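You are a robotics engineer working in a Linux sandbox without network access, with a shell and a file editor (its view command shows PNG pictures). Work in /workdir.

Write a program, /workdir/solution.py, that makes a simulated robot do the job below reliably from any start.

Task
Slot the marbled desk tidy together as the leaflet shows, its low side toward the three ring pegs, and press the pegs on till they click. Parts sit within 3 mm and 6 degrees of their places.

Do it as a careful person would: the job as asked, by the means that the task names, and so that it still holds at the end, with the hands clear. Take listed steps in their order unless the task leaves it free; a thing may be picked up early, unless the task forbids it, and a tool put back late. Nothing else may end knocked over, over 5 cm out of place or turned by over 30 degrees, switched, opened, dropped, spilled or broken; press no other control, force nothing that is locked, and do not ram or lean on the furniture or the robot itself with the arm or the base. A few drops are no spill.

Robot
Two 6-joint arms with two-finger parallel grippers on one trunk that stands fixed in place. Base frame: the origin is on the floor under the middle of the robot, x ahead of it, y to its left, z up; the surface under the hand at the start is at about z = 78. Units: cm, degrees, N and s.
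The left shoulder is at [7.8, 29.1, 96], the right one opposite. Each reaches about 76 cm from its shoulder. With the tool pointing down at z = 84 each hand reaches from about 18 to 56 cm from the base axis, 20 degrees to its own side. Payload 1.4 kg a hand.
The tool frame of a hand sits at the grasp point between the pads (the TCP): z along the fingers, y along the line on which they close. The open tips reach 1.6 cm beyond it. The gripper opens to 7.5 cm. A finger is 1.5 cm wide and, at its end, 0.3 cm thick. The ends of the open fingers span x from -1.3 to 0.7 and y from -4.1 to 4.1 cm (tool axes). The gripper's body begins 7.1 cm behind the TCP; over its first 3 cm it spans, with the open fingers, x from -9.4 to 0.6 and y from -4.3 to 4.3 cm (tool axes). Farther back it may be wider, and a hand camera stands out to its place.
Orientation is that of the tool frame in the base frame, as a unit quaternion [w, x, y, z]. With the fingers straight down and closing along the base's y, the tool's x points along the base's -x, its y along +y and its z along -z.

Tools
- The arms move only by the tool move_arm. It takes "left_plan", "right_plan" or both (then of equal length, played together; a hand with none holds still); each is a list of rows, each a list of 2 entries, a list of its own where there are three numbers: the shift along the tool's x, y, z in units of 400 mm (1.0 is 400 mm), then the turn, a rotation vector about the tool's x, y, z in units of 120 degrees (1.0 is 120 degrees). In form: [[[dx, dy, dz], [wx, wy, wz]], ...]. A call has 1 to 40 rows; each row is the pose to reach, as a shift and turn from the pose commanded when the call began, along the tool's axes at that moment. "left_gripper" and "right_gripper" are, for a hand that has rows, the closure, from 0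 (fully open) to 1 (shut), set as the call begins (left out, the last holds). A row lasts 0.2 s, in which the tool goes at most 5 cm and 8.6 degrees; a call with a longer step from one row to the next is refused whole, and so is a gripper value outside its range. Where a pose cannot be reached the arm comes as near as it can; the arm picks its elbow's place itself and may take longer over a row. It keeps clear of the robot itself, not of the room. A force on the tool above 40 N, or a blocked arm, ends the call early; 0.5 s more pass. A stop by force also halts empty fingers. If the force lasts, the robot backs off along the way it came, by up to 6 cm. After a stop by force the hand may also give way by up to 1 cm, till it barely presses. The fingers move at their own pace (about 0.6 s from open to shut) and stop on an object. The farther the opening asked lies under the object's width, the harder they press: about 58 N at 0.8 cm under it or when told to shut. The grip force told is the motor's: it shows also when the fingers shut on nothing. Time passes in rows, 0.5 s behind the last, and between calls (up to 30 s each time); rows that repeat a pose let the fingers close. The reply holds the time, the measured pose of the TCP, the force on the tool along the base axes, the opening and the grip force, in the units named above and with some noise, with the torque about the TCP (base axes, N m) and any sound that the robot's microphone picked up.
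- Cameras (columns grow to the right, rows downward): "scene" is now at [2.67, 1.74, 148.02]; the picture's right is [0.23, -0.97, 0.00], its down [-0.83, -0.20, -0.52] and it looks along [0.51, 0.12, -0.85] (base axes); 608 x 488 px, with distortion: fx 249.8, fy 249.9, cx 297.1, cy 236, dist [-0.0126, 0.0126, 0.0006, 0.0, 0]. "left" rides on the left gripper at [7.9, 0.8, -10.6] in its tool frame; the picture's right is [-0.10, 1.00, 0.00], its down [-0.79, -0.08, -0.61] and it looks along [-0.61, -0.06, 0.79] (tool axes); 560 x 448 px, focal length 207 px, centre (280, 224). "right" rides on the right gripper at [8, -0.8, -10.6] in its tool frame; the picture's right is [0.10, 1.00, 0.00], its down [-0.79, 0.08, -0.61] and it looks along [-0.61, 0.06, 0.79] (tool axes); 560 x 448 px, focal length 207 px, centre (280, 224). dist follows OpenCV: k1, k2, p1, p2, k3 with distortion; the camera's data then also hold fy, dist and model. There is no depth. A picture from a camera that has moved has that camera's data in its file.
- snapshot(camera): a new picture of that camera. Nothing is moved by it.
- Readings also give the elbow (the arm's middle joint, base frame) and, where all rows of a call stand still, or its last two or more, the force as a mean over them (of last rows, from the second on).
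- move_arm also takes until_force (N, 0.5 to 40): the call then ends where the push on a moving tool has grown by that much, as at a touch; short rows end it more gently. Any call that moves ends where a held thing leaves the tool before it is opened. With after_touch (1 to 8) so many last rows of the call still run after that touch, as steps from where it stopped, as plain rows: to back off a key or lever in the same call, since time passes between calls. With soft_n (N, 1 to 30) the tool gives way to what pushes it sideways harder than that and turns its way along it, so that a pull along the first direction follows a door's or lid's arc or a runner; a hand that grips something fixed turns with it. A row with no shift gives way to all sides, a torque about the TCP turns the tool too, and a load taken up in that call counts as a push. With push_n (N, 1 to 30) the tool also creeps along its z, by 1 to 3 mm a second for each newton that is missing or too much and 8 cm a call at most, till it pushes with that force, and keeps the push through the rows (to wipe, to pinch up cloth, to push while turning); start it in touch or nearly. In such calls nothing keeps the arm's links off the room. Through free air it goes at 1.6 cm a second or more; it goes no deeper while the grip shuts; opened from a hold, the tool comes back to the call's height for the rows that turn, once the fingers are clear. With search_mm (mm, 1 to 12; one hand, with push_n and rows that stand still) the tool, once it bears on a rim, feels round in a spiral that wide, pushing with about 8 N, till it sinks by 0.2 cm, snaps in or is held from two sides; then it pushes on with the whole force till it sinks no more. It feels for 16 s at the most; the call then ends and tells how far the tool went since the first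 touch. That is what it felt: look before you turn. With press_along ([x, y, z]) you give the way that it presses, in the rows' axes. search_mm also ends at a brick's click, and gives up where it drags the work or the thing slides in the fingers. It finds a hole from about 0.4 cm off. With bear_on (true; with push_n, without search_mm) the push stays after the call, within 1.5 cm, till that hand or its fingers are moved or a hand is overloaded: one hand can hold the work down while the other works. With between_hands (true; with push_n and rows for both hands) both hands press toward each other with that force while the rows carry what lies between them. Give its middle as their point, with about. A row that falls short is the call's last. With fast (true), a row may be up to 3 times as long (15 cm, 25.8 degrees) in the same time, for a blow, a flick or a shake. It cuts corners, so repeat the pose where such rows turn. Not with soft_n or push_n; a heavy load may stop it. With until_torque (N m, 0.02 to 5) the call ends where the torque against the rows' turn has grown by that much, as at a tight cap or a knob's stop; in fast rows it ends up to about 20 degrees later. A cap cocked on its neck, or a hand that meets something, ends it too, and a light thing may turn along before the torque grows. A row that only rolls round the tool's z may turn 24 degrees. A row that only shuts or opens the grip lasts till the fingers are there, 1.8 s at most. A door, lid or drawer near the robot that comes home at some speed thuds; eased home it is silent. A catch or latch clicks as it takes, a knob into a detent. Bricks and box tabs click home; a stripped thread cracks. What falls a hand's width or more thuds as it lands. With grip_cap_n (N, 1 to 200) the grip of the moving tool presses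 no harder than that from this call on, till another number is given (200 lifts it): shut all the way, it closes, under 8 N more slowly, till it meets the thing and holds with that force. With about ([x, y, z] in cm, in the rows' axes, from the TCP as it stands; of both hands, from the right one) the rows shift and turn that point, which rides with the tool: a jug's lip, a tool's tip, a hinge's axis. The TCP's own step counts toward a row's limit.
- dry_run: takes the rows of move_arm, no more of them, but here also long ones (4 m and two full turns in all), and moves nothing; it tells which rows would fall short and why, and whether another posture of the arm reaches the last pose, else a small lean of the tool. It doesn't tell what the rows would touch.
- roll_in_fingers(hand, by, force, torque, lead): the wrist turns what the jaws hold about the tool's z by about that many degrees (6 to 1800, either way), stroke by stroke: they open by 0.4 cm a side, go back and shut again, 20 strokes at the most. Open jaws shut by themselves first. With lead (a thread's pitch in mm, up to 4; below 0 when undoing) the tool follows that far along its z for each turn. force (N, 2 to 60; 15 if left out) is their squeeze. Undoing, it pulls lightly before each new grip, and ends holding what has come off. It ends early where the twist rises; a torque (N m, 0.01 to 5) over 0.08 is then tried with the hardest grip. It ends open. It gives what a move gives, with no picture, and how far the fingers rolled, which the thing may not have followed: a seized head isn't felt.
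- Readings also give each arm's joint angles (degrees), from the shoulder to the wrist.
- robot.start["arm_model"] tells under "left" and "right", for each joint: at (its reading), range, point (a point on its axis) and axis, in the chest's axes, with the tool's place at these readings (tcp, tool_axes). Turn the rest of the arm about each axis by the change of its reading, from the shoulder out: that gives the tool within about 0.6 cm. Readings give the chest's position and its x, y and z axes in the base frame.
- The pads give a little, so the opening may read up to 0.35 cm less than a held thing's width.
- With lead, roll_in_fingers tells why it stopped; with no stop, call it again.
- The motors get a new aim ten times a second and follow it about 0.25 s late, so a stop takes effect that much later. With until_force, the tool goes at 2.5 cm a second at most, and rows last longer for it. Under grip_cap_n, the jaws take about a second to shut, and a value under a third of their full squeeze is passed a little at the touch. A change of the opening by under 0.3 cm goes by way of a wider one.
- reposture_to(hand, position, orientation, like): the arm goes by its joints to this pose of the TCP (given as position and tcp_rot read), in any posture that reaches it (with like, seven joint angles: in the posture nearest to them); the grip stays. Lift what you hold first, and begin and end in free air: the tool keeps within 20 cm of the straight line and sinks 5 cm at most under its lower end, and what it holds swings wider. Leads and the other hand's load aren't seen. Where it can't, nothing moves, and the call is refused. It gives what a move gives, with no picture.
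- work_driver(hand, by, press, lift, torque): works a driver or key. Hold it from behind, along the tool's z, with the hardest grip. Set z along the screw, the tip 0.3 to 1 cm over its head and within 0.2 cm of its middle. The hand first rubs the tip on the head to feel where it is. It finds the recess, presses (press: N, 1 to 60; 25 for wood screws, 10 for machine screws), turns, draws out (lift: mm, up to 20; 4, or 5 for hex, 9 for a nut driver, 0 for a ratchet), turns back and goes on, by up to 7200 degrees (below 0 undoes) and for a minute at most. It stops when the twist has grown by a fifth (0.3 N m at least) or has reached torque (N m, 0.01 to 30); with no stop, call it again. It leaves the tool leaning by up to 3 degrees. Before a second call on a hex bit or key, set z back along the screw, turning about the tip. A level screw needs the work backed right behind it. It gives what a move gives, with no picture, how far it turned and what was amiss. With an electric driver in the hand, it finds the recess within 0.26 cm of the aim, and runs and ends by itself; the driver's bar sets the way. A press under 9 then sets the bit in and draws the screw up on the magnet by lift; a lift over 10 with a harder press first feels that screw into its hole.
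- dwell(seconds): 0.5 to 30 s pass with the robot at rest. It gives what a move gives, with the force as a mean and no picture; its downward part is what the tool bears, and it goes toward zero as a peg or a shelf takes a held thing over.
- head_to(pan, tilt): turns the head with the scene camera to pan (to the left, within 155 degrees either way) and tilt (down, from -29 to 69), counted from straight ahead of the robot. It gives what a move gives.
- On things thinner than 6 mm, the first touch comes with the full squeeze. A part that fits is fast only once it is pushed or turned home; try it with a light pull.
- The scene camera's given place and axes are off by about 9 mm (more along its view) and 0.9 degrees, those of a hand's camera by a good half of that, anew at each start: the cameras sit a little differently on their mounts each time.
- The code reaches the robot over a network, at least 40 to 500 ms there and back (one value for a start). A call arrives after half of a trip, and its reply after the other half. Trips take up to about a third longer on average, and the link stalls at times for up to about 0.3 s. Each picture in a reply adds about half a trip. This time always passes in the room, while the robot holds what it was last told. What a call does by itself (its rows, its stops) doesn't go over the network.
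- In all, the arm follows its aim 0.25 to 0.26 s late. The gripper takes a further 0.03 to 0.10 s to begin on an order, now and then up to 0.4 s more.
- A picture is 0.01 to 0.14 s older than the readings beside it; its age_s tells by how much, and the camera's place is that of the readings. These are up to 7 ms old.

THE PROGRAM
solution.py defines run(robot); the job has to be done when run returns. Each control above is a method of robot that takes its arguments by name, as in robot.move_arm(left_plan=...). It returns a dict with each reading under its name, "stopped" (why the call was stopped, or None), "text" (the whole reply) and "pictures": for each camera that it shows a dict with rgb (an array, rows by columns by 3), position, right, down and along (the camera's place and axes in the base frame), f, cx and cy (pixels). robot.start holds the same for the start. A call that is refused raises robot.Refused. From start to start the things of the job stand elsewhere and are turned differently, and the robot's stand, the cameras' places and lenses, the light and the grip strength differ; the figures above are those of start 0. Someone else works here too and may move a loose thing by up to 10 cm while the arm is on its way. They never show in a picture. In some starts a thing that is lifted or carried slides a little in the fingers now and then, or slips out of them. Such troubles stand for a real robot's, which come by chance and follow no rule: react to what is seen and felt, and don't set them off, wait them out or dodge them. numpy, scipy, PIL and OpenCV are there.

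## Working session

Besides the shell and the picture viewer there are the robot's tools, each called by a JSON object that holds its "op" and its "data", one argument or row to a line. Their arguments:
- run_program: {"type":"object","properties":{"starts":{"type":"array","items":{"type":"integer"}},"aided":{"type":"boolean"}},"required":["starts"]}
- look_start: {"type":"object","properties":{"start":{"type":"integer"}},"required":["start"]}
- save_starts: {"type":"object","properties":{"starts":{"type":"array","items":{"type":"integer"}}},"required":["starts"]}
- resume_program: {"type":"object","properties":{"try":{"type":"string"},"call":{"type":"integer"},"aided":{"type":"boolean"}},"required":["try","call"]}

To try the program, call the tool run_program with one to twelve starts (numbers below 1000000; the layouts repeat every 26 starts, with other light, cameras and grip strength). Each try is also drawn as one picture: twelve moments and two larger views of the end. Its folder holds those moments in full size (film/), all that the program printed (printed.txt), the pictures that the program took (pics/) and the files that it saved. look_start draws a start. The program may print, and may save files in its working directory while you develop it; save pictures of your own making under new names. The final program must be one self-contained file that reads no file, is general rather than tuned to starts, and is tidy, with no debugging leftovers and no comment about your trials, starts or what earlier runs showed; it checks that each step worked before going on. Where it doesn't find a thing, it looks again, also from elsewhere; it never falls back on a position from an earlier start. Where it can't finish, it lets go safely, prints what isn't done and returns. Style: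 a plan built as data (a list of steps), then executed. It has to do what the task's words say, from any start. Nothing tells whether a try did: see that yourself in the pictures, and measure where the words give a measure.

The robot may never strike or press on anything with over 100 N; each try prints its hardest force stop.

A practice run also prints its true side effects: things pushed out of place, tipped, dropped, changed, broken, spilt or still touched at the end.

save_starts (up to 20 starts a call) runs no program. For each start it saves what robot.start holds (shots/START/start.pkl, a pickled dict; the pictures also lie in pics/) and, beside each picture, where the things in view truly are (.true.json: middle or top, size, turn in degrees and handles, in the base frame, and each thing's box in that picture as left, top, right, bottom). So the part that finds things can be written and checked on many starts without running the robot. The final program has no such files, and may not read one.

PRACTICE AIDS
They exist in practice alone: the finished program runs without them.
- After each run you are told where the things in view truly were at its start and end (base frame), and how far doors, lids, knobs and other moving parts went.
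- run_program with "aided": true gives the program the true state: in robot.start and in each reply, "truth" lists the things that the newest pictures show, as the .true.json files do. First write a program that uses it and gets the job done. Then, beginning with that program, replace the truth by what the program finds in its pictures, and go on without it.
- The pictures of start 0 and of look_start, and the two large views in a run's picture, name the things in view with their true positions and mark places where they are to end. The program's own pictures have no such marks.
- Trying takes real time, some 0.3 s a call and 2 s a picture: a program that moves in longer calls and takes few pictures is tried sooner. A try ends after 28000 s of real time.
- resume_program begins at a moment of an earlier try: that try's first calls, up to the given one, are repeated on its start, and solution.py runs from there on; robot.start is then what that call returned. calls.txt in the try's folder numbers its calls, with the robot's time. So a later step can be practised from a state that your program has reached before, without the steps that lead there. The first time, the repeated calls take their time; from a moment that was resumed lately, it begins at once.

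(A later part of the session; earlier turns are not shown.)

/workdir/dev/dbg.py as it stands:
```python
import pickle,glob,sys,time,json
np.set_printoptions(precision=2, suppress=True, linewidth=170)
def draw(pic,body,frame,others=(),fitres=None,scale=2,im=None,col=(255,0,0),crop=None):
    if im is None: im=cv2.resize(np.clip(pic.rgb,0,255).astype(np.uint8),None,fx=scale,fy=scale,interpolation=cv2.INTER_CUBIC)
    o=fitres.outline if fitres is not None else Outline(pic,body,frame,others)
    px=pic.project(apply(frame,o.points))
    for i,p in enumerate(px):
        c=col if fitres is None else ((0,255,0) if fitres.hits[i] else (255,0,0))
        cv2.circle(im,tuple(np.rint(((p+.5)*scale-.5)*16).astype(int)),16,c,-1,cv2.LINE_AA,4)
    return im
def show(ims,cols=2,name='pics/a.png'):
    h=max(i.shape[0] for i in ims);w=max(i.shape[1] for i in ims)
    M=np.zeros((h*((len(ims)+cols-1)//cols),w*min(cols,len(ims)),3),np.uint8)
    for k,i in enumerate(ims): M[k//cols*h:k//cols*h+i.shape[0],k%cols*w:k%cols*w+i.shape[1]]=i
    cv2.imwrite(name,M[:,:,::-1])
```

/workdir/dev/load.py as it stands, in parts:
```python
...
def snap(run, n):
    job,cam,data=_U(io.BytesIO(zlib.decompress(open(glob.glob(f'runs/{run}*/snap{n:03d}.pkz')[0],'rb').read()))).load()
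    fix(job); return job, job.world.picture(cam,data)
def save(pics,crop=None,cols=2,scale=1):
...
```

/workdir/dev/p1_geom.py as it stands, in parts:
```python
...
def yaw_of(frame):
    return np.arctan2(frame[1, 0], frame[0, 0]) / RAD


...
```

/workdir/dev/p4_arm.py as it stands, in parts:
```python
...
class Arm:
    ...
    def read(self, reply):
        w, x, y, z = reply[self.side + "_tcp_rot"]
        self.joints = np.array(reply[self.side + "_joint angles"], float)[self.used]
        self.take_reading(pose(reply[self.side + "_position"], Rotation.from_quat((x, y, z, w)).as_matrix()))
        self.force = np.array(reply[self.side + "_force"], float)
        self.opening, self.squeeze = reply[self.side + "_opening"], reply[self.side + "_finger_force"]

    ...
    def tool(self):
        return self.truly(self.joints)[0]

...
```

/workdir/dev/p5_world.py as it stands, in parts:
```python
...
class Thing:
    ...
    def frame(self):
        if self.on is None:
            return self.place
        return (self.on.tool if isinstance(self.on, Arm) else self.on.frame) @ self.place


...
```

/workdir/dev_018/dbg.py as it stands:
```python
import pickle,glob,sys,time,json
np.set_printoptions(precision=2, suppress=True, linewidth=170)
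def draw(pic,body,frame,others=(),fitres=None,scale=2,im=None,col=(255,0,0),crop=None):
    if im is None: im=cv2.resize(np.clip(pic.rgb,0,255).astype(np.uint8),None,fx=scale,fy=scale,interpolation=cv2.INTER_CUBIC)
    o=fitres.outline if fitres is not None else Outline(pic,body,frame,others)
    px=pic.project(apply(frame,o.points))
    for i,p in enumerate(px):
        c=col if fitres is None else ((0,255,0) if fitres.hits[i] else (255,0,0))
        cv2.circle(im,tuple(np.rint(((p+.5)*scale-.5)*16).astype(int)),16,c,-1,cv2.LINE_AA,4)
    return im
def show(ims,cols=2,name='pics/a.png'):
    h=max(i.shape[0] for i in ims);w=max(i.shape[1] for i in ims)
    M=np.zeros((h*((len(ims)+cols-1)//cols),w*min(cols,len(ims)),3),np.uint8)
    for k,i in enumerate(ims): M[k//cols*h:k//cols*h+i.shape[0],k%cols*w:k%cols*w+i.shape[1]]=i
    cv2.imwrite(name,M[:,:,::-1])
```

{"op": "run_program", "data": {
  "starts": [29,34,40,45,50,33,32,28,41,43]
}}

```text
start 29: the program ran to its end; ended at 785 s after 496 calls; force stops 0; side effects: none; picture: runs/026_start29/film.png
truly, at the start (base frame, cm): tidy base middle [47.0, 23.4, 79.2], turned -107.0 degrees; long panel middle [38.5, -5.9, 81.7], turned 0.0 degrees; long panel middle [38.5, -14.7, 82.5], turned 0.0 degrees; long panel middle [38.5, 2.9, 83.2], turned 0.0 degrees; cross panel middle [38.5, 7.3, 83.1], turned 0.0 degrees; cross panel middle [38.5, -1.5, 83.1], turned 0.0 degrees; cross panel middle [38.5, -10.3, 83.1], turned 180.0 degrees; cross panel middle [38.5, -19.1, 83.1], turned 0.0 degrees; ring peg middle [27.2, -18.5, 79.1], turned -140.0 degrees; ring peg middle [49.8, -18.9, 79.1], turned -49.0 degrees; ring peg middle [26.9, -25.1, 79.1], turned 147.0 degrees; panel board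 middle [38.5, -8.5, 79.4], turned -90.0 degrees; baking paper middle [63.0, -19.1, 78.2], its own corners [[50.7, -2.6, 78.5], [50.7, -35.6, 78.0], [75.2, -35.7, 78.2], [75.2, -2.7, 78.6]], 100% lying open; heart charm middle [60.1, 6.1, 78.5], turned -90.0 degrees; rose charm middle [61.5, 11.5, 78.5], turned -90.0 degrees; baking paper middle [65.9, -19.3, 78.2], its own corners [[51.6, -4.6, 78.3], [55.9, -37.3, 78.1], [80.2, -34.1, 78.2], [75.9, -1.4, 78.6]], 100% lying open
truly, at the end (base frame, cm): tidy base middle [38.1, 26.0, 79.1], turned -127.0 degrees; long panel middle [35.8, 27.8, 81.7], turned 53.0 degrees; long panel middle [39.1, 25.3, 82.5], turned 53.0 degrees; long panel middle [42.5, 22.8, 83.2], turned 53.0 degrees; cross panel middle [40.4, 27.0, 83.8], turned -37.0 degrees; cross panel middle [35.2, 20.1, 83.8], turned -37.0 degrees; cross panel middle [37.8, 23.6, 83.8], turned -37.0 degrees; cross panel middle [43.2, 30.6, 83.8], turned -37.0 degrees; ring peg middle [27.2, -18.5, 79.1], turned -140.0 degrees; ring peg middle [33.3, 29.7, 80.7], turned -4.0 degrees; ring peg middle [35.9, 33.2, 80.7], turned 177.0 degrees; dial middle [52.5, -61.0, 82.8], turned to 0.0 degrees (shut 0.0, open 355.0); panel board middle [38.7, -8.6, 79.4], turned -90.0 degrees; kitchen timer middle [52.5, -61.0, 79.7], turned -90.0 degrees; steel beaker middle [64.5, -43.2, 81.5], turned -90.0 degrees; rose charm middle [61.5, 11.5, 78.5], turned -90.0 degrees
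truly, parts that move: dial turns from 0 (shut) to 355 (open) degrees: 0 at the start, 0 to 0 on the way, 0 at the end
  the base is not where it was
  the left arm fell short
  the left arm fell short
  the left arm fell short
  the left arm fell short
NOT DONE press on the second orange peg

start 34: the program ran to its end; ended at 488 s after 296 calls; force stops 0; side effects: none; picture: runs/026_start34/film.png
truly, at the start (base frame, cm): tidy base middle [45.3, 12.4, 79.1], turned 113.0 degrees; long panel middle [42.4, -19.1, 81.7], turned 2.0 degrees; long panel middle [42.7, -27.9, 82.5], turned 2.0 degrees; long panel middle [42.0, -10.3, 83.2], turned 2.0 degrees; cross panel middle [41.9, -5.9, 83.1], turned 2.0 degrees; cross panel middle [42.2, -14.7, 83.1], turned 2.0 degrees; cross panel middle [42.5, -23.5, 83.1], turned -178.0 degrees; cross panel middle [42.8, -32.3, 83.1], turned 2.0 degrees; ring peg middle [54.1, -13.2, 79.1], turned 105.0 degrees; ring peg middle [34.4, -24.4, 80.0], turned 125.0 degrees; ring peg middle [50.9, -21.9, 80.0], turned -45.0 degrees; panel board middle [42.5, -21.7, 79.4], turned -88.0 degrees; baking paper middle [68.0, -29.1, 78.2], its own corners [[55.7, -12.6, 78.5], [55.7, -45.6, 78.0], [80.2, -45.7, 78.2], [80.2, -12.7, 78.6]], 100% lying open
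truly, at the end (base frame, cm): tidy base middle [41.0, 11.5, 79.1], turned 108.0 degrees; long panel middle [43.9, 12.4, 81.7], turned -71.0 degrees; long panel middle [39.4, 11.0, 82.5], turned -72.0 degrees; long panel middle [35.9, 9.8, 83.2], turned -71.0 degrees; cross panel middle [41.9, -5.9, 83.1], turned 2.0 degrees; cross panel middle [42.2, -14.7, 83.1], turned 2.0 degrees; cross panel middle [42.5, -23.5, 83.1], turned -178.0 degrees; cross panel middle [42.8, -32.3, 83.1], turned 2.0 degrees; ring peg middle [54.1, -13.2, 79.1], turned 105.0 degrees; ring peg middle [34.4, -24.4, 80.0], turned 125.0 degrees; ring peg middle [50.9, -21.9, 80.0], turned -45.0 degrees; panel board middle [42.5, -21.7, 79.4], turned -88.0 degrees; bottle top middle [60.2, 29.9, 79.1], turned -67.0 degrees; rose charm middle [66.5, 1.5, 78.5], turned -90.0 degrees; heart charm middle [65.1, -3.9, 78.5], turned -90.0 degrees; baking paper middle [68.0, -29.1, 78.2], its own corners [[55.7, -12.6, 78.5], [55.7, -45.6, 78.0], [80.2, -45.7, 78.2], [80.2, -12.7, 78.6]], 100% lying open
  the pink panel does not sit in its groove
  the pink panel does not sit in its groove
  the pink panel does not sit in its groove
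  the pink panel does not sit in its groove
NOT DONE stand the pink panel in the front groove

start 40: the program ran to its end; ended at 828 s after 550 calls; force stops 0; side effects: none; picture: runs/026_start40/film.png
truly, at the start (base frame, cm): tidy base middle [42.4, 21.8, 79.1], turned 167.0 degrees; long panel middle [44.3, -9.1, 81.7], turned 2.0 degrees; long panel middle [44.6, -17.8, 82.5], turned 2.0 degrees; long panel middle [44.0, -0.3, 83.2], turned 2.0 degrees; cross panel middle [43.8, 4.1, 83.1], turned 2.0 degrees; cross panel middle [44.1, -4.7, 83.1], turned 2.0 degrees; cross panel middle [44.4, -13.4, 83.1], turned -178.0 degrees; cross panel middle [44.7, -22.2, 83.1], turned 2.0 degrees; ring peg middle [31.7, -7.0, 79.1], turned 50.0 degrees; ring peg middle [55.4, -13.7, 78.9], turned -84.0 degrees; ring peg middle [30.5, -20.0, 79.1], turned -75.0 degrees; panel board middle [44.3, -11.6, 79.4], turned -88.0 degrees; heart charm middle [65.1, 1.1, 78.5], turned -90.0 degrees; rose charm middle [66.5, 6.5, 78.5], turned -90.0 degrees; bottle top middle [60.2, 34.9, 79.1], turned -67.0 degrees; bottle top middle [60.2, 38.7, 79.1], turned -90.0 degrees
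truly, at the end (base frame, cm): tidy base middle [42.2, 21.4, 79.1], turned -131.0 degrees; long panel middle [40.0, 23.3, 81.7], turned 49.0 degrees; long panel middle [43.1, 20.6, 82.5], turned 49.0 degrees; long panel middle [46.3, 17.8, 83.2], turned 49.0 degrees; cross panel middle [44.6, 22.2, 83.8], turned -41.0 degrees; cross panel middle [38.8, 15.6, 83.8], turned -41.0 degrees; cross panel middle [41.7, 18.9, 83.8], turned -41.0 degrees; cross panel middle [47.5, 25.5, 83.8], turned -42.0 degrees; ring peg middle [34.7, 22.0, 80.7], turned 63.0 degrees; ring peg middle [37.6, 25.4, 80.7], turned 16.0 degrees; ring peg middle [40.4, 28.7, 80.7], turned -54.0 degrees; panel board middle [44.3, -11.5, 79.4], turned -88.0 degrees; bottle top middle [60.2, 34.9, 79.1], turned -67.0 degrees; dial middle [57.5, -66.0, 82.8], turned to 0.0 degrees (shut 0.0, open 355.0); bottle top middle [60.2, 38.7, 79.1], turned -90.0 degrees; bottle top middle [63.8, 34.9, 79.1], turned -21.0 degrees
truly, parts that move: dial turns from 0 (shut) to 355 (open) degrees: 0 at the start, 0 to 0 on the way, 0 at the end
done 550

start 45: the program ran to its end; ended at 970 s after 592 calls; force stops 0; side effects: none; picture: runs/026_start45/film.png
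truly, at the start (base frame, cm): tidy base middle [41.1, 39.8, 79.1], turned 57.0 degrees; long panel middle [42.7, 4.0, 81.7], turned -3.0 degrees; long panel middle [42.3, -4.8, 82.5], turned -3.0 degrees; long panel middle [43.2, 12.8, 83.2], turned -3.0 degrees; cross panel middle [43.4, 17.2, 83.1], turned -3.0 degrees; cross panel middle [43.0, 8.4, 83.1], turned -3.0 degrees; cross panel middle [42.5, -0.4, 83.1], turned 177.0 degrees; cross panel middle [42.1, -9.2, 83.1], turned -3.0 degrees; ring peg middle [31.1, 2.3, 78.8], turned 89.0 degrees; ring peg middle [54.1, 4.2, 79.1], turned -83.0 degrees; ring peg middle [38.5, -15.2, 80.0], turned 13.0 degrees; panel board middle [42.6, 1.4, 79.4], turned -93.0 degrees; dial middle [57.5, -51.0, 82.8], turned to 0.0 degrees (shut 0.0, open 355.0); kitchen timer middle [57.5, -51.0, 79.7], turned -90.0 degrees; kitchen scale tare button middle [63.9, -52.0, 79.9], slid to -0.0 (shut 0.0, open 0.2); heart charm middle [65.1, 16.1, 78.5], turned -90.0 degrees
truly, at the end (base frame, cm): tidy base middle [43.0, 34.8, 79.1], turned -112.0 degrees; long panel middle [40.2, 35.9, 81.7], turned 68.0 degrees; long panel middle [44.1, 34.4, 82.5], turned 68.0 degrees; long panel middle [48.0, 32.8, 83.2], turned 68.0 degrees; cross panel middle [44.9, 36.4, 83.8], turned -22.0 degrees; cross panel middle [41.7, 28.2, 83.8], turned -22.0 degrees; cross panel middle [43.3, 32.4, 83.8], turned -22.0 degrees; cross panel middle [46.6, 40.5, 83.8], turned -22.0 degrees; ring peg middle [38.9, 41.1, 80.7], turned -45.0 degrees; ring peg middle [37.3, 37.0, 80.7], turned -100.0 degrees; ring peg middle [35.7, 33.0, 80.7], turned 45.0 degrees; dial middle [57.5, -51.0, 82.8], turned to 0.0 degrees (shut 0.0, open 355.0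); kitchen timer middle [57.5, -51.0, 79.7], turned -90.0 degrees; panel board middle [43.0, 1.7, 79.4], turned -94.0 degrees; kitchen scale tare button middle [63.9, -52.0, 79.9], slid to -0.0 (shut 0.0, open 0.2); bottle top middle [60.2, 49.9, 79.1], turned -67.0 degrees
truly, parts that move: dial turns from 0 (shut) to 355 (open) degrees: 0 at the start, 0 to 0 on the way, 0 at the end; kitchen scale tare button slides from 0 (shut) to 2 (open) mm: -0 at the start, -0 to -0 on the way, -0 at the end
  a long panel has tipped over
done 592

start 50: the program ran to its end; ended at 871 s after 574 calls; force stops 0; side effects: none; picture: runs/026_start50/film.png
truly, at the start (base frame, cm): tidy base middle [46.9, 29.0, 79.1], turned 151.0 degrees; long panel middle [47.8, -6.5, 81.7], turned 0.0 degrees; long panel middle [47.7, -15.3, 82.5], turned 0.0 degrees; long panel middle [47.9, 2.3, 83.2], turned 0.0 degrees; cross panel middle [47.9, 6.7, 83.1], turned 0.0 degrees; cross panel middle [47.8, -2.1, 83.1], turned 0.0 degrees; cross panel middle [47.8, -10.9, 83.1], turned 180.0 degrees; cross panel middle [47.7, -19.7, 83.1], turned 0.0 degrees; ring peg middle [59.0, -23.0, 78.8], turned -95.0 degrees; ring peg middle [59.2, -5.3, 79.1], turned -149.0 degrees; ring peg middle [35.1, -12.5, 79.1], turned 129.0 degrees; panel board middle [47.8, -9.1, 79.4], turned -90.0 degrees; dial middle [62.5, -61.0, 82.8], turned to 0.0 degrees (shut 0.0, open 355.0); kitchen timer middle [62.5, -61.0, 79.7], turned -90.0 degrees
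truly, at the end (base frame, cm): tidy base middle [47.4, 23.7, 79.1], turned -127.0 degrees; long panel middle [45.0, 25.5, 81.7], turned 53.0 degrees; long panel middle [48.4, 23.0, 82.5], turned 53.0 degrees; long panel middle [51.7, 20.4, 83.2], turned 53.0 degrees; cross panel middle [49.7, 24.7, 83.8], turned -37.0 degrees; cross panel middle [44.4, 17.6, 83.8], turned -37.0 degrees; cross panel middle [47.1, 21.2, 83.8], turned -37.0 degrees; cross panel middle [52.4, 28.2, 83.8], turned -37.0 degrees; ring peg middle [39.8, 23.8, 80.7], turned 11.0 degrees; ring peg middle [42.5, 27.4, 80.7], turned -129.0 degrees; ring peg middle [45.1, 30.9, 80.7], turned 149.0 degrees; panel board middle [48.8, -9.5, 79.4], turned -92.0 degrees; dial middle [62.5, -61.0, 82.8], turned to 0.0 degrees (shut 0.0, open 355.0); kitchen timer middle [62.5, -61.0, 79.7], turned -90.0 degrees; bottle top middle [65.2, 39.9, 79.1], turned -67.0 degrees
truly, parts that move: dial turns from 0 (shut) to 355 (open) degrees: 0 at the start, 0 to 0 on the way, 0 at the end
  the orange peg is not where it was
done 574

start 33: the program ran to its end; ended at 683 s after 351 calls; force stops 0; side effects: none; picture: runs/026_start33/film.png
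truly, at the start (base frame, cm): tidy base middle [47.2, 21.4, 79.1], turned 153.0 degrees; long panel middle [48.5, -10.9, 81.7], turned 0.0 degrees; long panel middle [48.5, -19.7, 82.5], turned 0.0 degrees; long panel middle [48.5, -2.1, 83.2], turned 0.0 degrees; cross panel middle [48.5, 2.3, 83.1], turned 0.0 degrees; cross panel middle [48.5, -6.5, 83.1], turned 0.0 degrees; cross panel middle [48.5, -15.3, 83.1], turned 180.0 degrees; cross panel middle [48.5, -24.1, 83.1], turned 0.0 degrees; ring peg middle [35.8, -12.0, 79.1], turned 9.0 degrees; ring peg middle [37.5, -21.4, 79.1], turned -164.0 degrees; ring peg middle [37.4, -28.7, 79.1], turned 104.0 degrees; panel board middle [48.5, -13.5, 79.4], turned -90.0 degrees
truly, at the end (base frame, cm): tidy base middle [47.5, 19.8, 79.1], turned 125.0 degrees; long panel middle [50.3, 21.8, 81.7], turned -55.0 degrees; long panel middle [46.5, 19.2, 82.5], turned -55.0 degrees; long panel middle [43.6, 17.1, 83.2], turned -55.0 degrees; cross panel middle [48.5, 2.3, 83.1], turned 0.0 degrees; cross panel middle [48.5, -6.5, 83.1], turned 0.0 degrees; cross panel middle [45.2, -2.1, 83.1], turned 180.0 degrees; cross panel middle [48.5, -24.1, 83.1], turned 0.0 degrees; ring peg middle [35.8, -12.0, 79.1], turned 9.0 degrees; ring peg middle [37.5, -21.4, 79.1], turned -164.0 degrees; ring peg middle [37.4, -28.7, 79.1], turned 104.0 degrees; panel board middle [48.5, -13.5, 79.4], turned -90.0 degrees; heart charm middle [70.1, 1.1, 78.5], turned -90.0 degrees; rose charm middle [71.5, 6.5, 78.5], turned -90.0 degrees; star charm middle [75.1, 2.1, 78.4], turned -90.0 degrees; flower charm middle [78.3, 4.8, 78.3], turned -90.0 degrees
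truly, parts that move: dial turns from 0 (shut) to 355 (open) degrees: 0 at the start, 0 to 0 on the way, 0 at the end
  the pink panel does not sit in its groove
  the teal panel sticks on its way down
  the left arm cannot reach far enough
  the left arm cannot reach far enough
NOT DONE slot in the first inner cross panel
  the left arm cannot reach far enough
  the left arm cannot reach far enough
  the left arm cannot reach far enough
  the left arm cannot reach far enough

start 32: the program ran to its end; ended at 1009 s after 650 calls; force stops 0; side effects: none; picture: runs/026_start32/film.png
truly, at the start (base frame, cm): tidy base middle [49.6, 13.5, 79.1], turned -26.0 degrees; long panel middle [47.3, -18.5, 81.7], turned -3.0 degrees; long panel middle [46.9, -27.2, 82.5], turned -3.0 degrees; long panel middle [47.7, -9.7, 83.2], turned -3.0 degrees; cross panel middle [47.9, -5.3, 83.1], turned -3.0 degrees; cross panel middle [47.5, -14.1, 83.1], turned -3.0 degrees; cross panel middle [47.1, -22.9, 83.1], turned 177.0 degrees; cross panel middle [46.7, -31.6, 83.1], turned -3.0 degrees; ring peg middle [43.6, -35.3, 80.0], turned -8.0 degrees; ring peg middle [59.6, -22.9, 79.1], turned 110.0 degrees; ring peg middle [37.7, -32.3, 80.0], turned 175.0 degrees; panel board middle [47.2, -21.1, 79.4], turned -93.0 degrees
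truly, at the end (base frame, cm): tidy base middle [47.6, 12.0, 79.1], turned -141.0 degrees; long panel middle [45.7, 14.4, 81.7], turned 39.0 degrees; long panel middle [48.3, 11.1, 82.5], turned 39.0 degrees; long panel middle [50.9, 7.8, 83.2], turned 39.0 degrees; cross panel middle [50.0, 12.5, 83.8], turned -52.0 degrees; cross panel middle [43.1, 7.0, 83.8], turned -52.0 degrees; cross panel middle [46.6, 9.8, 83.8], turned -52.0 degrees; cross panel middle [53.5, 15.3, 83.8], turned -52.0 degrees; ring peg middle [40.3, 14.1, 80.7], turned 27.0 degrees; ring peg middle [43.8, 16.8, 80.7], turned 130.0 degrees; ring peg middle [47.2, 19.6, 80.7], turned -156.0 degrees; panel board middle [47.3, -21.1, 79.4], turned -93.0 degrees
done 650

start 28: the program ran to its end; ended at 863 s after 638 calls; force stops 0; side effects: none; picture: runs/026_start28/film.png
truly, at the start (base frame, cm): tidy base middle [47.4, 19.5, 79.1], turned 25.0 degrees; long panel middle [49.7, -13.0, 81.7], turned -2.0 degrees; long panel middle [49.4, -21.8, 82.5], turned -2.0 degrees; long panel middle [49.9, -4.2, 83.2], turned -2.0 degrees; cross panel middle [50.0, 0.2, 83.1], turned -2.0 degrees; cross panel middle [49.8, -8.6, 83.1], turned -2.0 degrees; cross panel middle [49.5, -17.4, 83.1], turned 178.0 degrees; cross panel middle [49.3, -26.2, 83.1], turned -2.0 degrees; ring peg middle [36.7, -10.3, 79.1], turned 159.0 degrees; ring peg middle [34.9, -27.9, 79.1], turned -51.0 degrees; ring peg middle [57.4, -29.8, 80.0], turned -73.0 degrees; panel board middle [49.6, -15.6, 79.4], turned -92.0 degrees
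truly, at the end (base frame, cm): tidy base middle [49.0, 17.6, 79.1], turned -133.0 degrees; long panel middle [46.9, 19.6, 81.7], turned 47.0 degrees; long panel middle [50.0, 16.8, 82.5], turned 47.0 degrees; long panel middle [53.0, 13.9, 83.2], turned 47.0 degrees; cross panel middle [51.5, 18.4, 83.8], turned -43.0 degrees; cross panel middle [45.5, 12.0, 83.8], turned -43.0 degrees; cross panel middle [48.5, 15.2, 83.8], turned -43.0 degrees; cross panel middle [54.5, 21.6, 83.8], turned -43.0 degrees; ring peg middle [47.5, 24.9, 80.7], turned 166.0 degrees; ring peg middle [44.5, 21.7, 80.7], turned -24.0 degrees; ring peg middle [41.6, 18.5, 80.7], turned -37.0 degrees; panel board middle [49.6, -15.6, 79.4], turned -92.0 degrees; dial middle [62.5, -66.0, 82.8], turned to 0.0 degrees (shut 0.0, open 355.0)
truly, parts that move: heat press dial turns from 0 (shut) to 220 (open) degrees: 0 at the start, 0 to 0 on the way, 0 at the end; dial turns from 0 (shut) to 355 (open) degrees: 0 at the start, 0 to 0 on the way, 0 at the end
  the orange peg does not click
done 638

start 41: the program ran to its end; ended at 1102 s after 646 calls; force stops 0; side effects: none; picture: runs/026_start41/film.png
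truly, at the start (base frame, cm): tidy base middle [46.4, 18.7, 79.1], turned -106.0 degrees; long panel middle [49.6, -16.1, 81.7], turned 1.0 degrees; long panel middle [49.8, -24.9, 82.5], turned 1.0 degrees; long panel middle [49.4, -7.3, 83.2], turned 1.0 degrees; cross panel middle [49.3, -2.9, 83.1], turned 1.0 degrees; cross panel middle [49.5, -11.7, 83.1], turned 1.0 degrees; cross panel middle [49.7, -20.5, 83.1], turned -179.0 degrees; cross panel middle [49.9, -29.3, 83.1], turned 1.0 degrees; ring peg middle [35.9, -16.0, 79.1], turned -139.0 degrees; ring peg middle [36.2, -32.3, 79.1], turned 151.0 degrees; panel board middle [49.7, -18.7, 79.4], turned -89.0 degrees
truly, at the end (base frame, cm): tidy base middle [47.8, 14.4, 79.1], turned -138.0 degrees; long panel middle [45.8, 16.7, 81.7], turned 42.0 degrees; long panel middle [48.6, 13.6, 82.5], turned 42.0 degrees; long panel middle [51.5, 10.4, 83.2], turned 42.0 degrees; cross panel middle [50.3, 15.0, 83.8], turned -48.0 degrees; cross panel middle [43.8, 9.1, 83.8], turned -48.0 degrees; cross panel middle [47.0, 12.1, 83.8], turned -48.0 degrees; cross panel middle [53.5, 18.0, 83.8], turned -48.0 degrees; ring peg middle [40.4, 16.0, 80.7], turned 141.0 degrees; ring peg middle [43.7, 18.9, 80.7], turned -130.0 degrees; ring peg middle [47.0, 21.9, 80.7], turned -175.0 degrees; panel board middle [49.8, -19.0, 79.4], turned -89.0 degrees
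done 646

start 43: the program ran to its end; ended at 609 s after 354 calls; force stops 0; side effects: dt cross1 on the floor; picture: runs/026_start43/film.png
truly, at the start (base frame, cm): tidy base middle [51.3, 10.6, 79.1], turned 160.0 degrees; long panel middle [50.0, -19.4, 81.7], turned 1.0 degrees; long panel middle [50.2, -28.2, 82.5], turned 1.0 degrees; long panel middle [49.8, -10.6, 83.2], turned 1.0 degrees; cross panel middle [49.7, -6.2, 83.1], turned 1.0 degrees; cross panel middle [49.9, -15.0, 83.1], turned 1.0 degrees; cross panel middle [50.1, -23.8, 83.1], turned -179.0 degrees; cross panel middle [50.3, -32.6, 83.1], turned 1.0 degrees; ring peg middle [36.9, -22.4, 79.1], turned 82.0 degrees; ring peg middle [59.1, -22.7, 80.0], turned 12.0 degrees; ring peg middle [37.6, -30.5, 79.1], turned 0.0 degrees; panel board middle [50.1, -22.0, 79.4], turned -89.0 degrees
truly, at the end (base frame, cm): tidy base middle [48.0, 11.1, 79.1], turned -143.0 degrees; long panel middle [46.3, 13.5, 81.7], turned 36.0 degrees; long panel middle [48.8, 10.1, 82.5], turned 36.0 degrees; long panel middle [51.3, 6.7, 83.2], turned 36.0 degrees; cross panel middle [50.5, 11.4, 83.8], turned -53.0 degrees; cross panel middle [66.9, 38.3, 0.2], turned 156.0 degrees; cross panel middle [47.0, 8.8, 83.8], turned -54.0 degrees; cross panel middle [50.3, -32.6, 83.1], turned 1.0 degrees; ring peg middle [36.9, -22.4, 79.1], turned 82.0 degrees; ring peg middle [59.1, -22.7, 80.0], turned 12.0 degrees; ring peg middle [37.6, -30.5, 79.1], turned 0.0 degrees; panel board middle [50.1, -22.0, 79.4], turned -89.0 degrees
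  the left arm was stopped (stopped in row 9 (left hand): the held thing left the tool; the commanded pose is now the measured one)
  the teal panel is lost
  the teal panel is lost
  the teal panel is lost
NOT DONE slot in the first outer cross panel
```

```bash
cd /workdir; grep -B14 -A8 -m1 "left the tool" runs/026_start43/log.txt | cut -c1-250; ls runs/026_start43/film runs/026_start43/ | tail -32 | tr '\n' ' '; tail -22 runs/026_start43/calls.txt | cut -c1-200
```

```text
330  568 down 1.6 [-0.06 -0.02  1.51 -0.37  0.1   0.09] [-4.7  2.4 -0.4]
332  571 see left base 0.72 346 [ 0.02 -0.   -0.08  0.09 -0.01 -0.  ]
332  571 down -0.15 [-0.03  0.    0.06 -0.16  0.13  0.05] [ 3.5 -0.6  7.4]
337  577 see left base 0.83 369 [-0.14 -0.07  0.07 -0.06 -0.01  0.14]
338  577 see right base 0.77 283 [ 0.24  0.13  0.12 -0.07  0.01 -0.23]
338  577 see left teal panel 0.96 49 [ 0.03 -0.03  0.01 -0.13 -0.   -0.05]
338  577 see right teal panel 0.81 17 [ 0.01  0.31 -0.34  0.05 -0.03  0.01]
338  577 INSPECT teal panel [ 0.02 -0.02  0.01 -0.12 -0.   -0.04]
338  577 ===== 6 fit_cross [2, 6.6, -25]
341  589 see left rack 0.77 221 [ 0.01  0.01  0.13 -0.24  0.05  0.03]
343  592 see left rack 0.65 171 [ 0.17  0.14  0.03 -0.07  0.05  0.15]
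345  594 see left rack 0.78 156 [ 0.17 -0.01 -0.17  0.2   0.    0.12]
347  597 gripped 0.4 57.3 [-4.8  6.2  0.3]
348  597 see left rack 0.75 127 [-0.12 -0.11 -0.02  0.07 -0.03 -0.42]
351  604    REPLY stopped in row 9 (left hand): the held thing left the tool; the commanded pose is now the measured one ['heard: thud, thud, thud', 'stopped in row 9 (left hand): the held thing left the tool; the commanded pose is now the measured o
351  604 TROUBLE the left arm was stopped (stopped in row 9 (left hand): the held thing left the tool; the commanded pose is now the measured one)
352  605 LOST teal panel
352  605 TROUBLE the teal panel is lost
352  605 TROUBLE the teal panel is lost
352  605 TROUBLE the teal panel is lost
352  605 NOT DONE
354  609 real time 1222.4390451908112 cpu 118.563108802
snap328.pkz snap330.pkz snap332.pkz snap337.pkz snap338.pkz snap341.pkz snap343.pkz snap345.pkz snap348.pkz snap353.pkz solution.py state00_0.pkl state01_3.pkl state02_50.pkl state03_112.pkl state04_174.pkl state05_284.pkl state06_338.pkl  runs/026_start43/film: 00_0s.png 01_26s.png 02_58s.png 03_85s.png 04_114s.png 05_149s.png 06_205s.png 07_258s.png 08_325s.png 09_405s.png 10_535s.png 11_609s.png 333 573.1 s move_arm
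334 574.5 s move_arm
335 575.9 s move_arm
336 577.2 s move_arm
337 577.5 s snapshot
338 578.6 s snapshot
339 585.0 s move_arm
340 589.2 s move_arm
341 589.5 s snapshot
342 591.7 s move_arm
343 592.0 s snapshot
344 594.0 s move_arm
345 594.3 s snapshot
346 595.7 s move_arm
347 597.0 s move_arm
348 597.4 s snapshot
349 599.3 s move_arm
350 601.0 s move_arm
351 603.6 s move_arm
352 604.8 s move_arm
353 605.1 s snapshot
354 608.9 s move_arm
```

```bash
cd /workdir; cat > /tmp/d.py <<'E'
exec(open('dev/load.py').read())
job,pic=snap('026_start43',353); print(job.left.tool[:3,3], job.base.frame[:3,3], job.rack.frame[:3,3], yaw_of(job.rack.frame))
j2,p2=snap('026_start43',348); print(j2.left.tool[:3,3], j2.left.opening)
save([p2,pic],scale=.8)
E
python3 /tmp/d.py; grep "left the tool" runs/026_start43/log.txt | head -1
```

```text
[40.72 -1.34 94.66] [47.   11.24 79.51] [ 48.84 -22.06  78.91] 0.6132283369729354
[ 46.33 -15.02  84.14] 0.4
351  604    REPLY stopped in row 9 (left hand): the held thing left the tool; the commanded pose is now the measured one ['heard: thud, thud, thud', 'stopped in row 9 (left hand): the held thing left the tool; the commanded pose is now the measured one']
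```

View /workdir/pics/a.png

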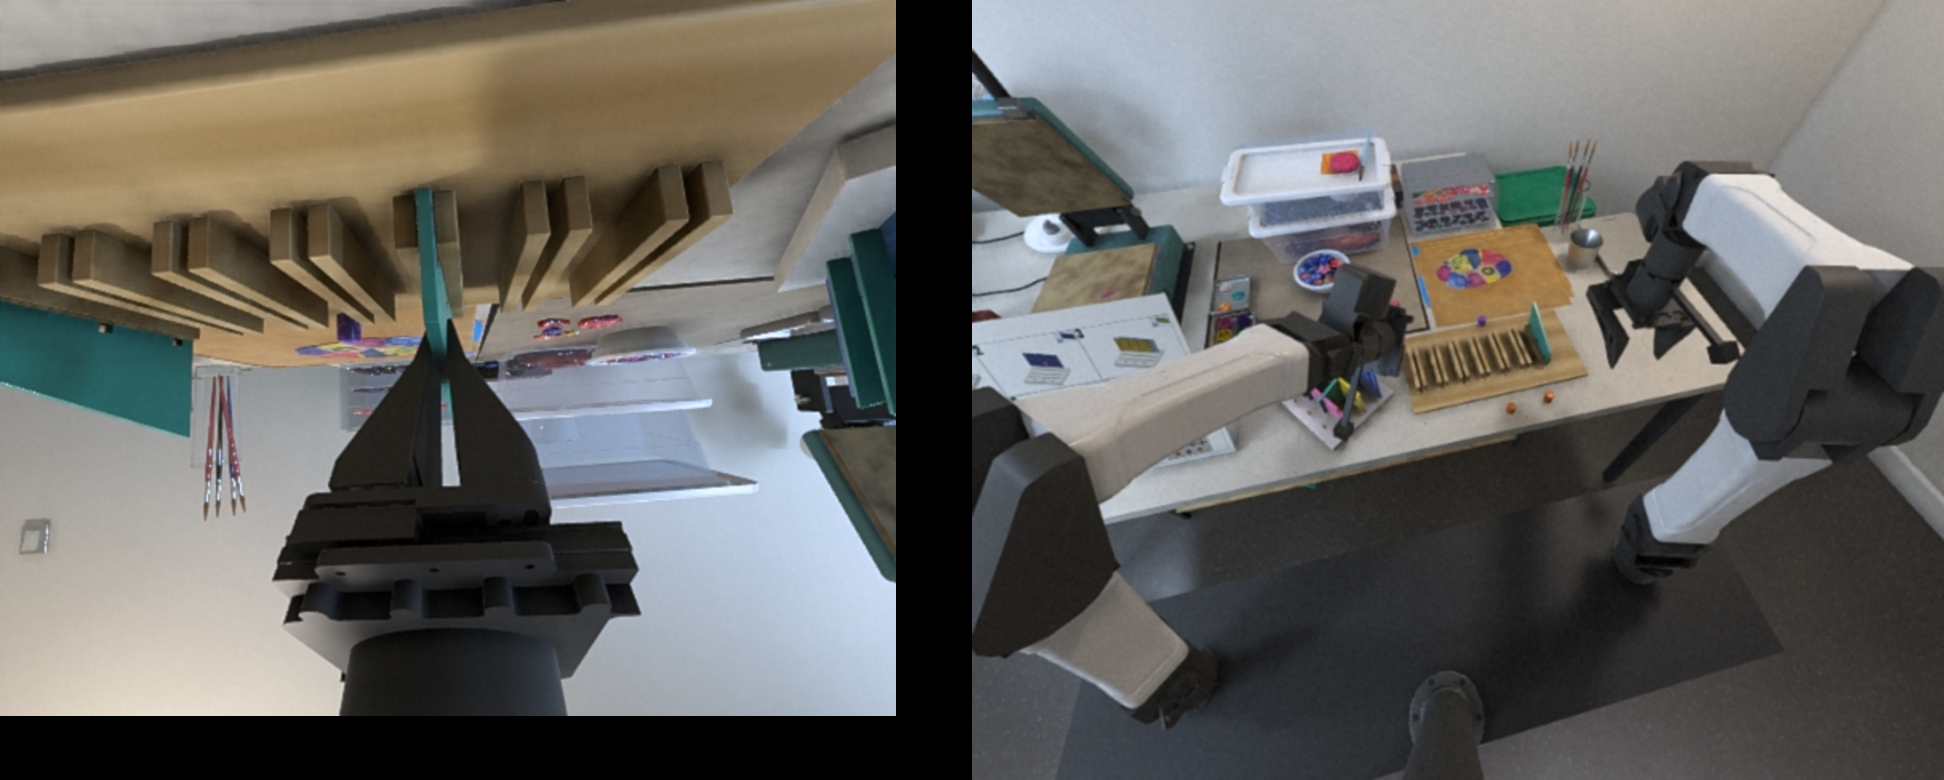

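```bash
cd /workdir; wc -l dev/p[1-9]_*.py dev/hooks.py
```

```text
  106 dev/p1_geom.py
  178 dev/p2_shapes.py
  313 dev/p3_vision.py
  177 dev/p4_arm.py
  217 dev/p5_world.py
  164 dev/p6_hands.py
  351 dev/p7_panels.py
  309 dev/p8_pegs.py
   53 dev/p9_plan.py
   61 dev/hooks.py
 1929 total
```

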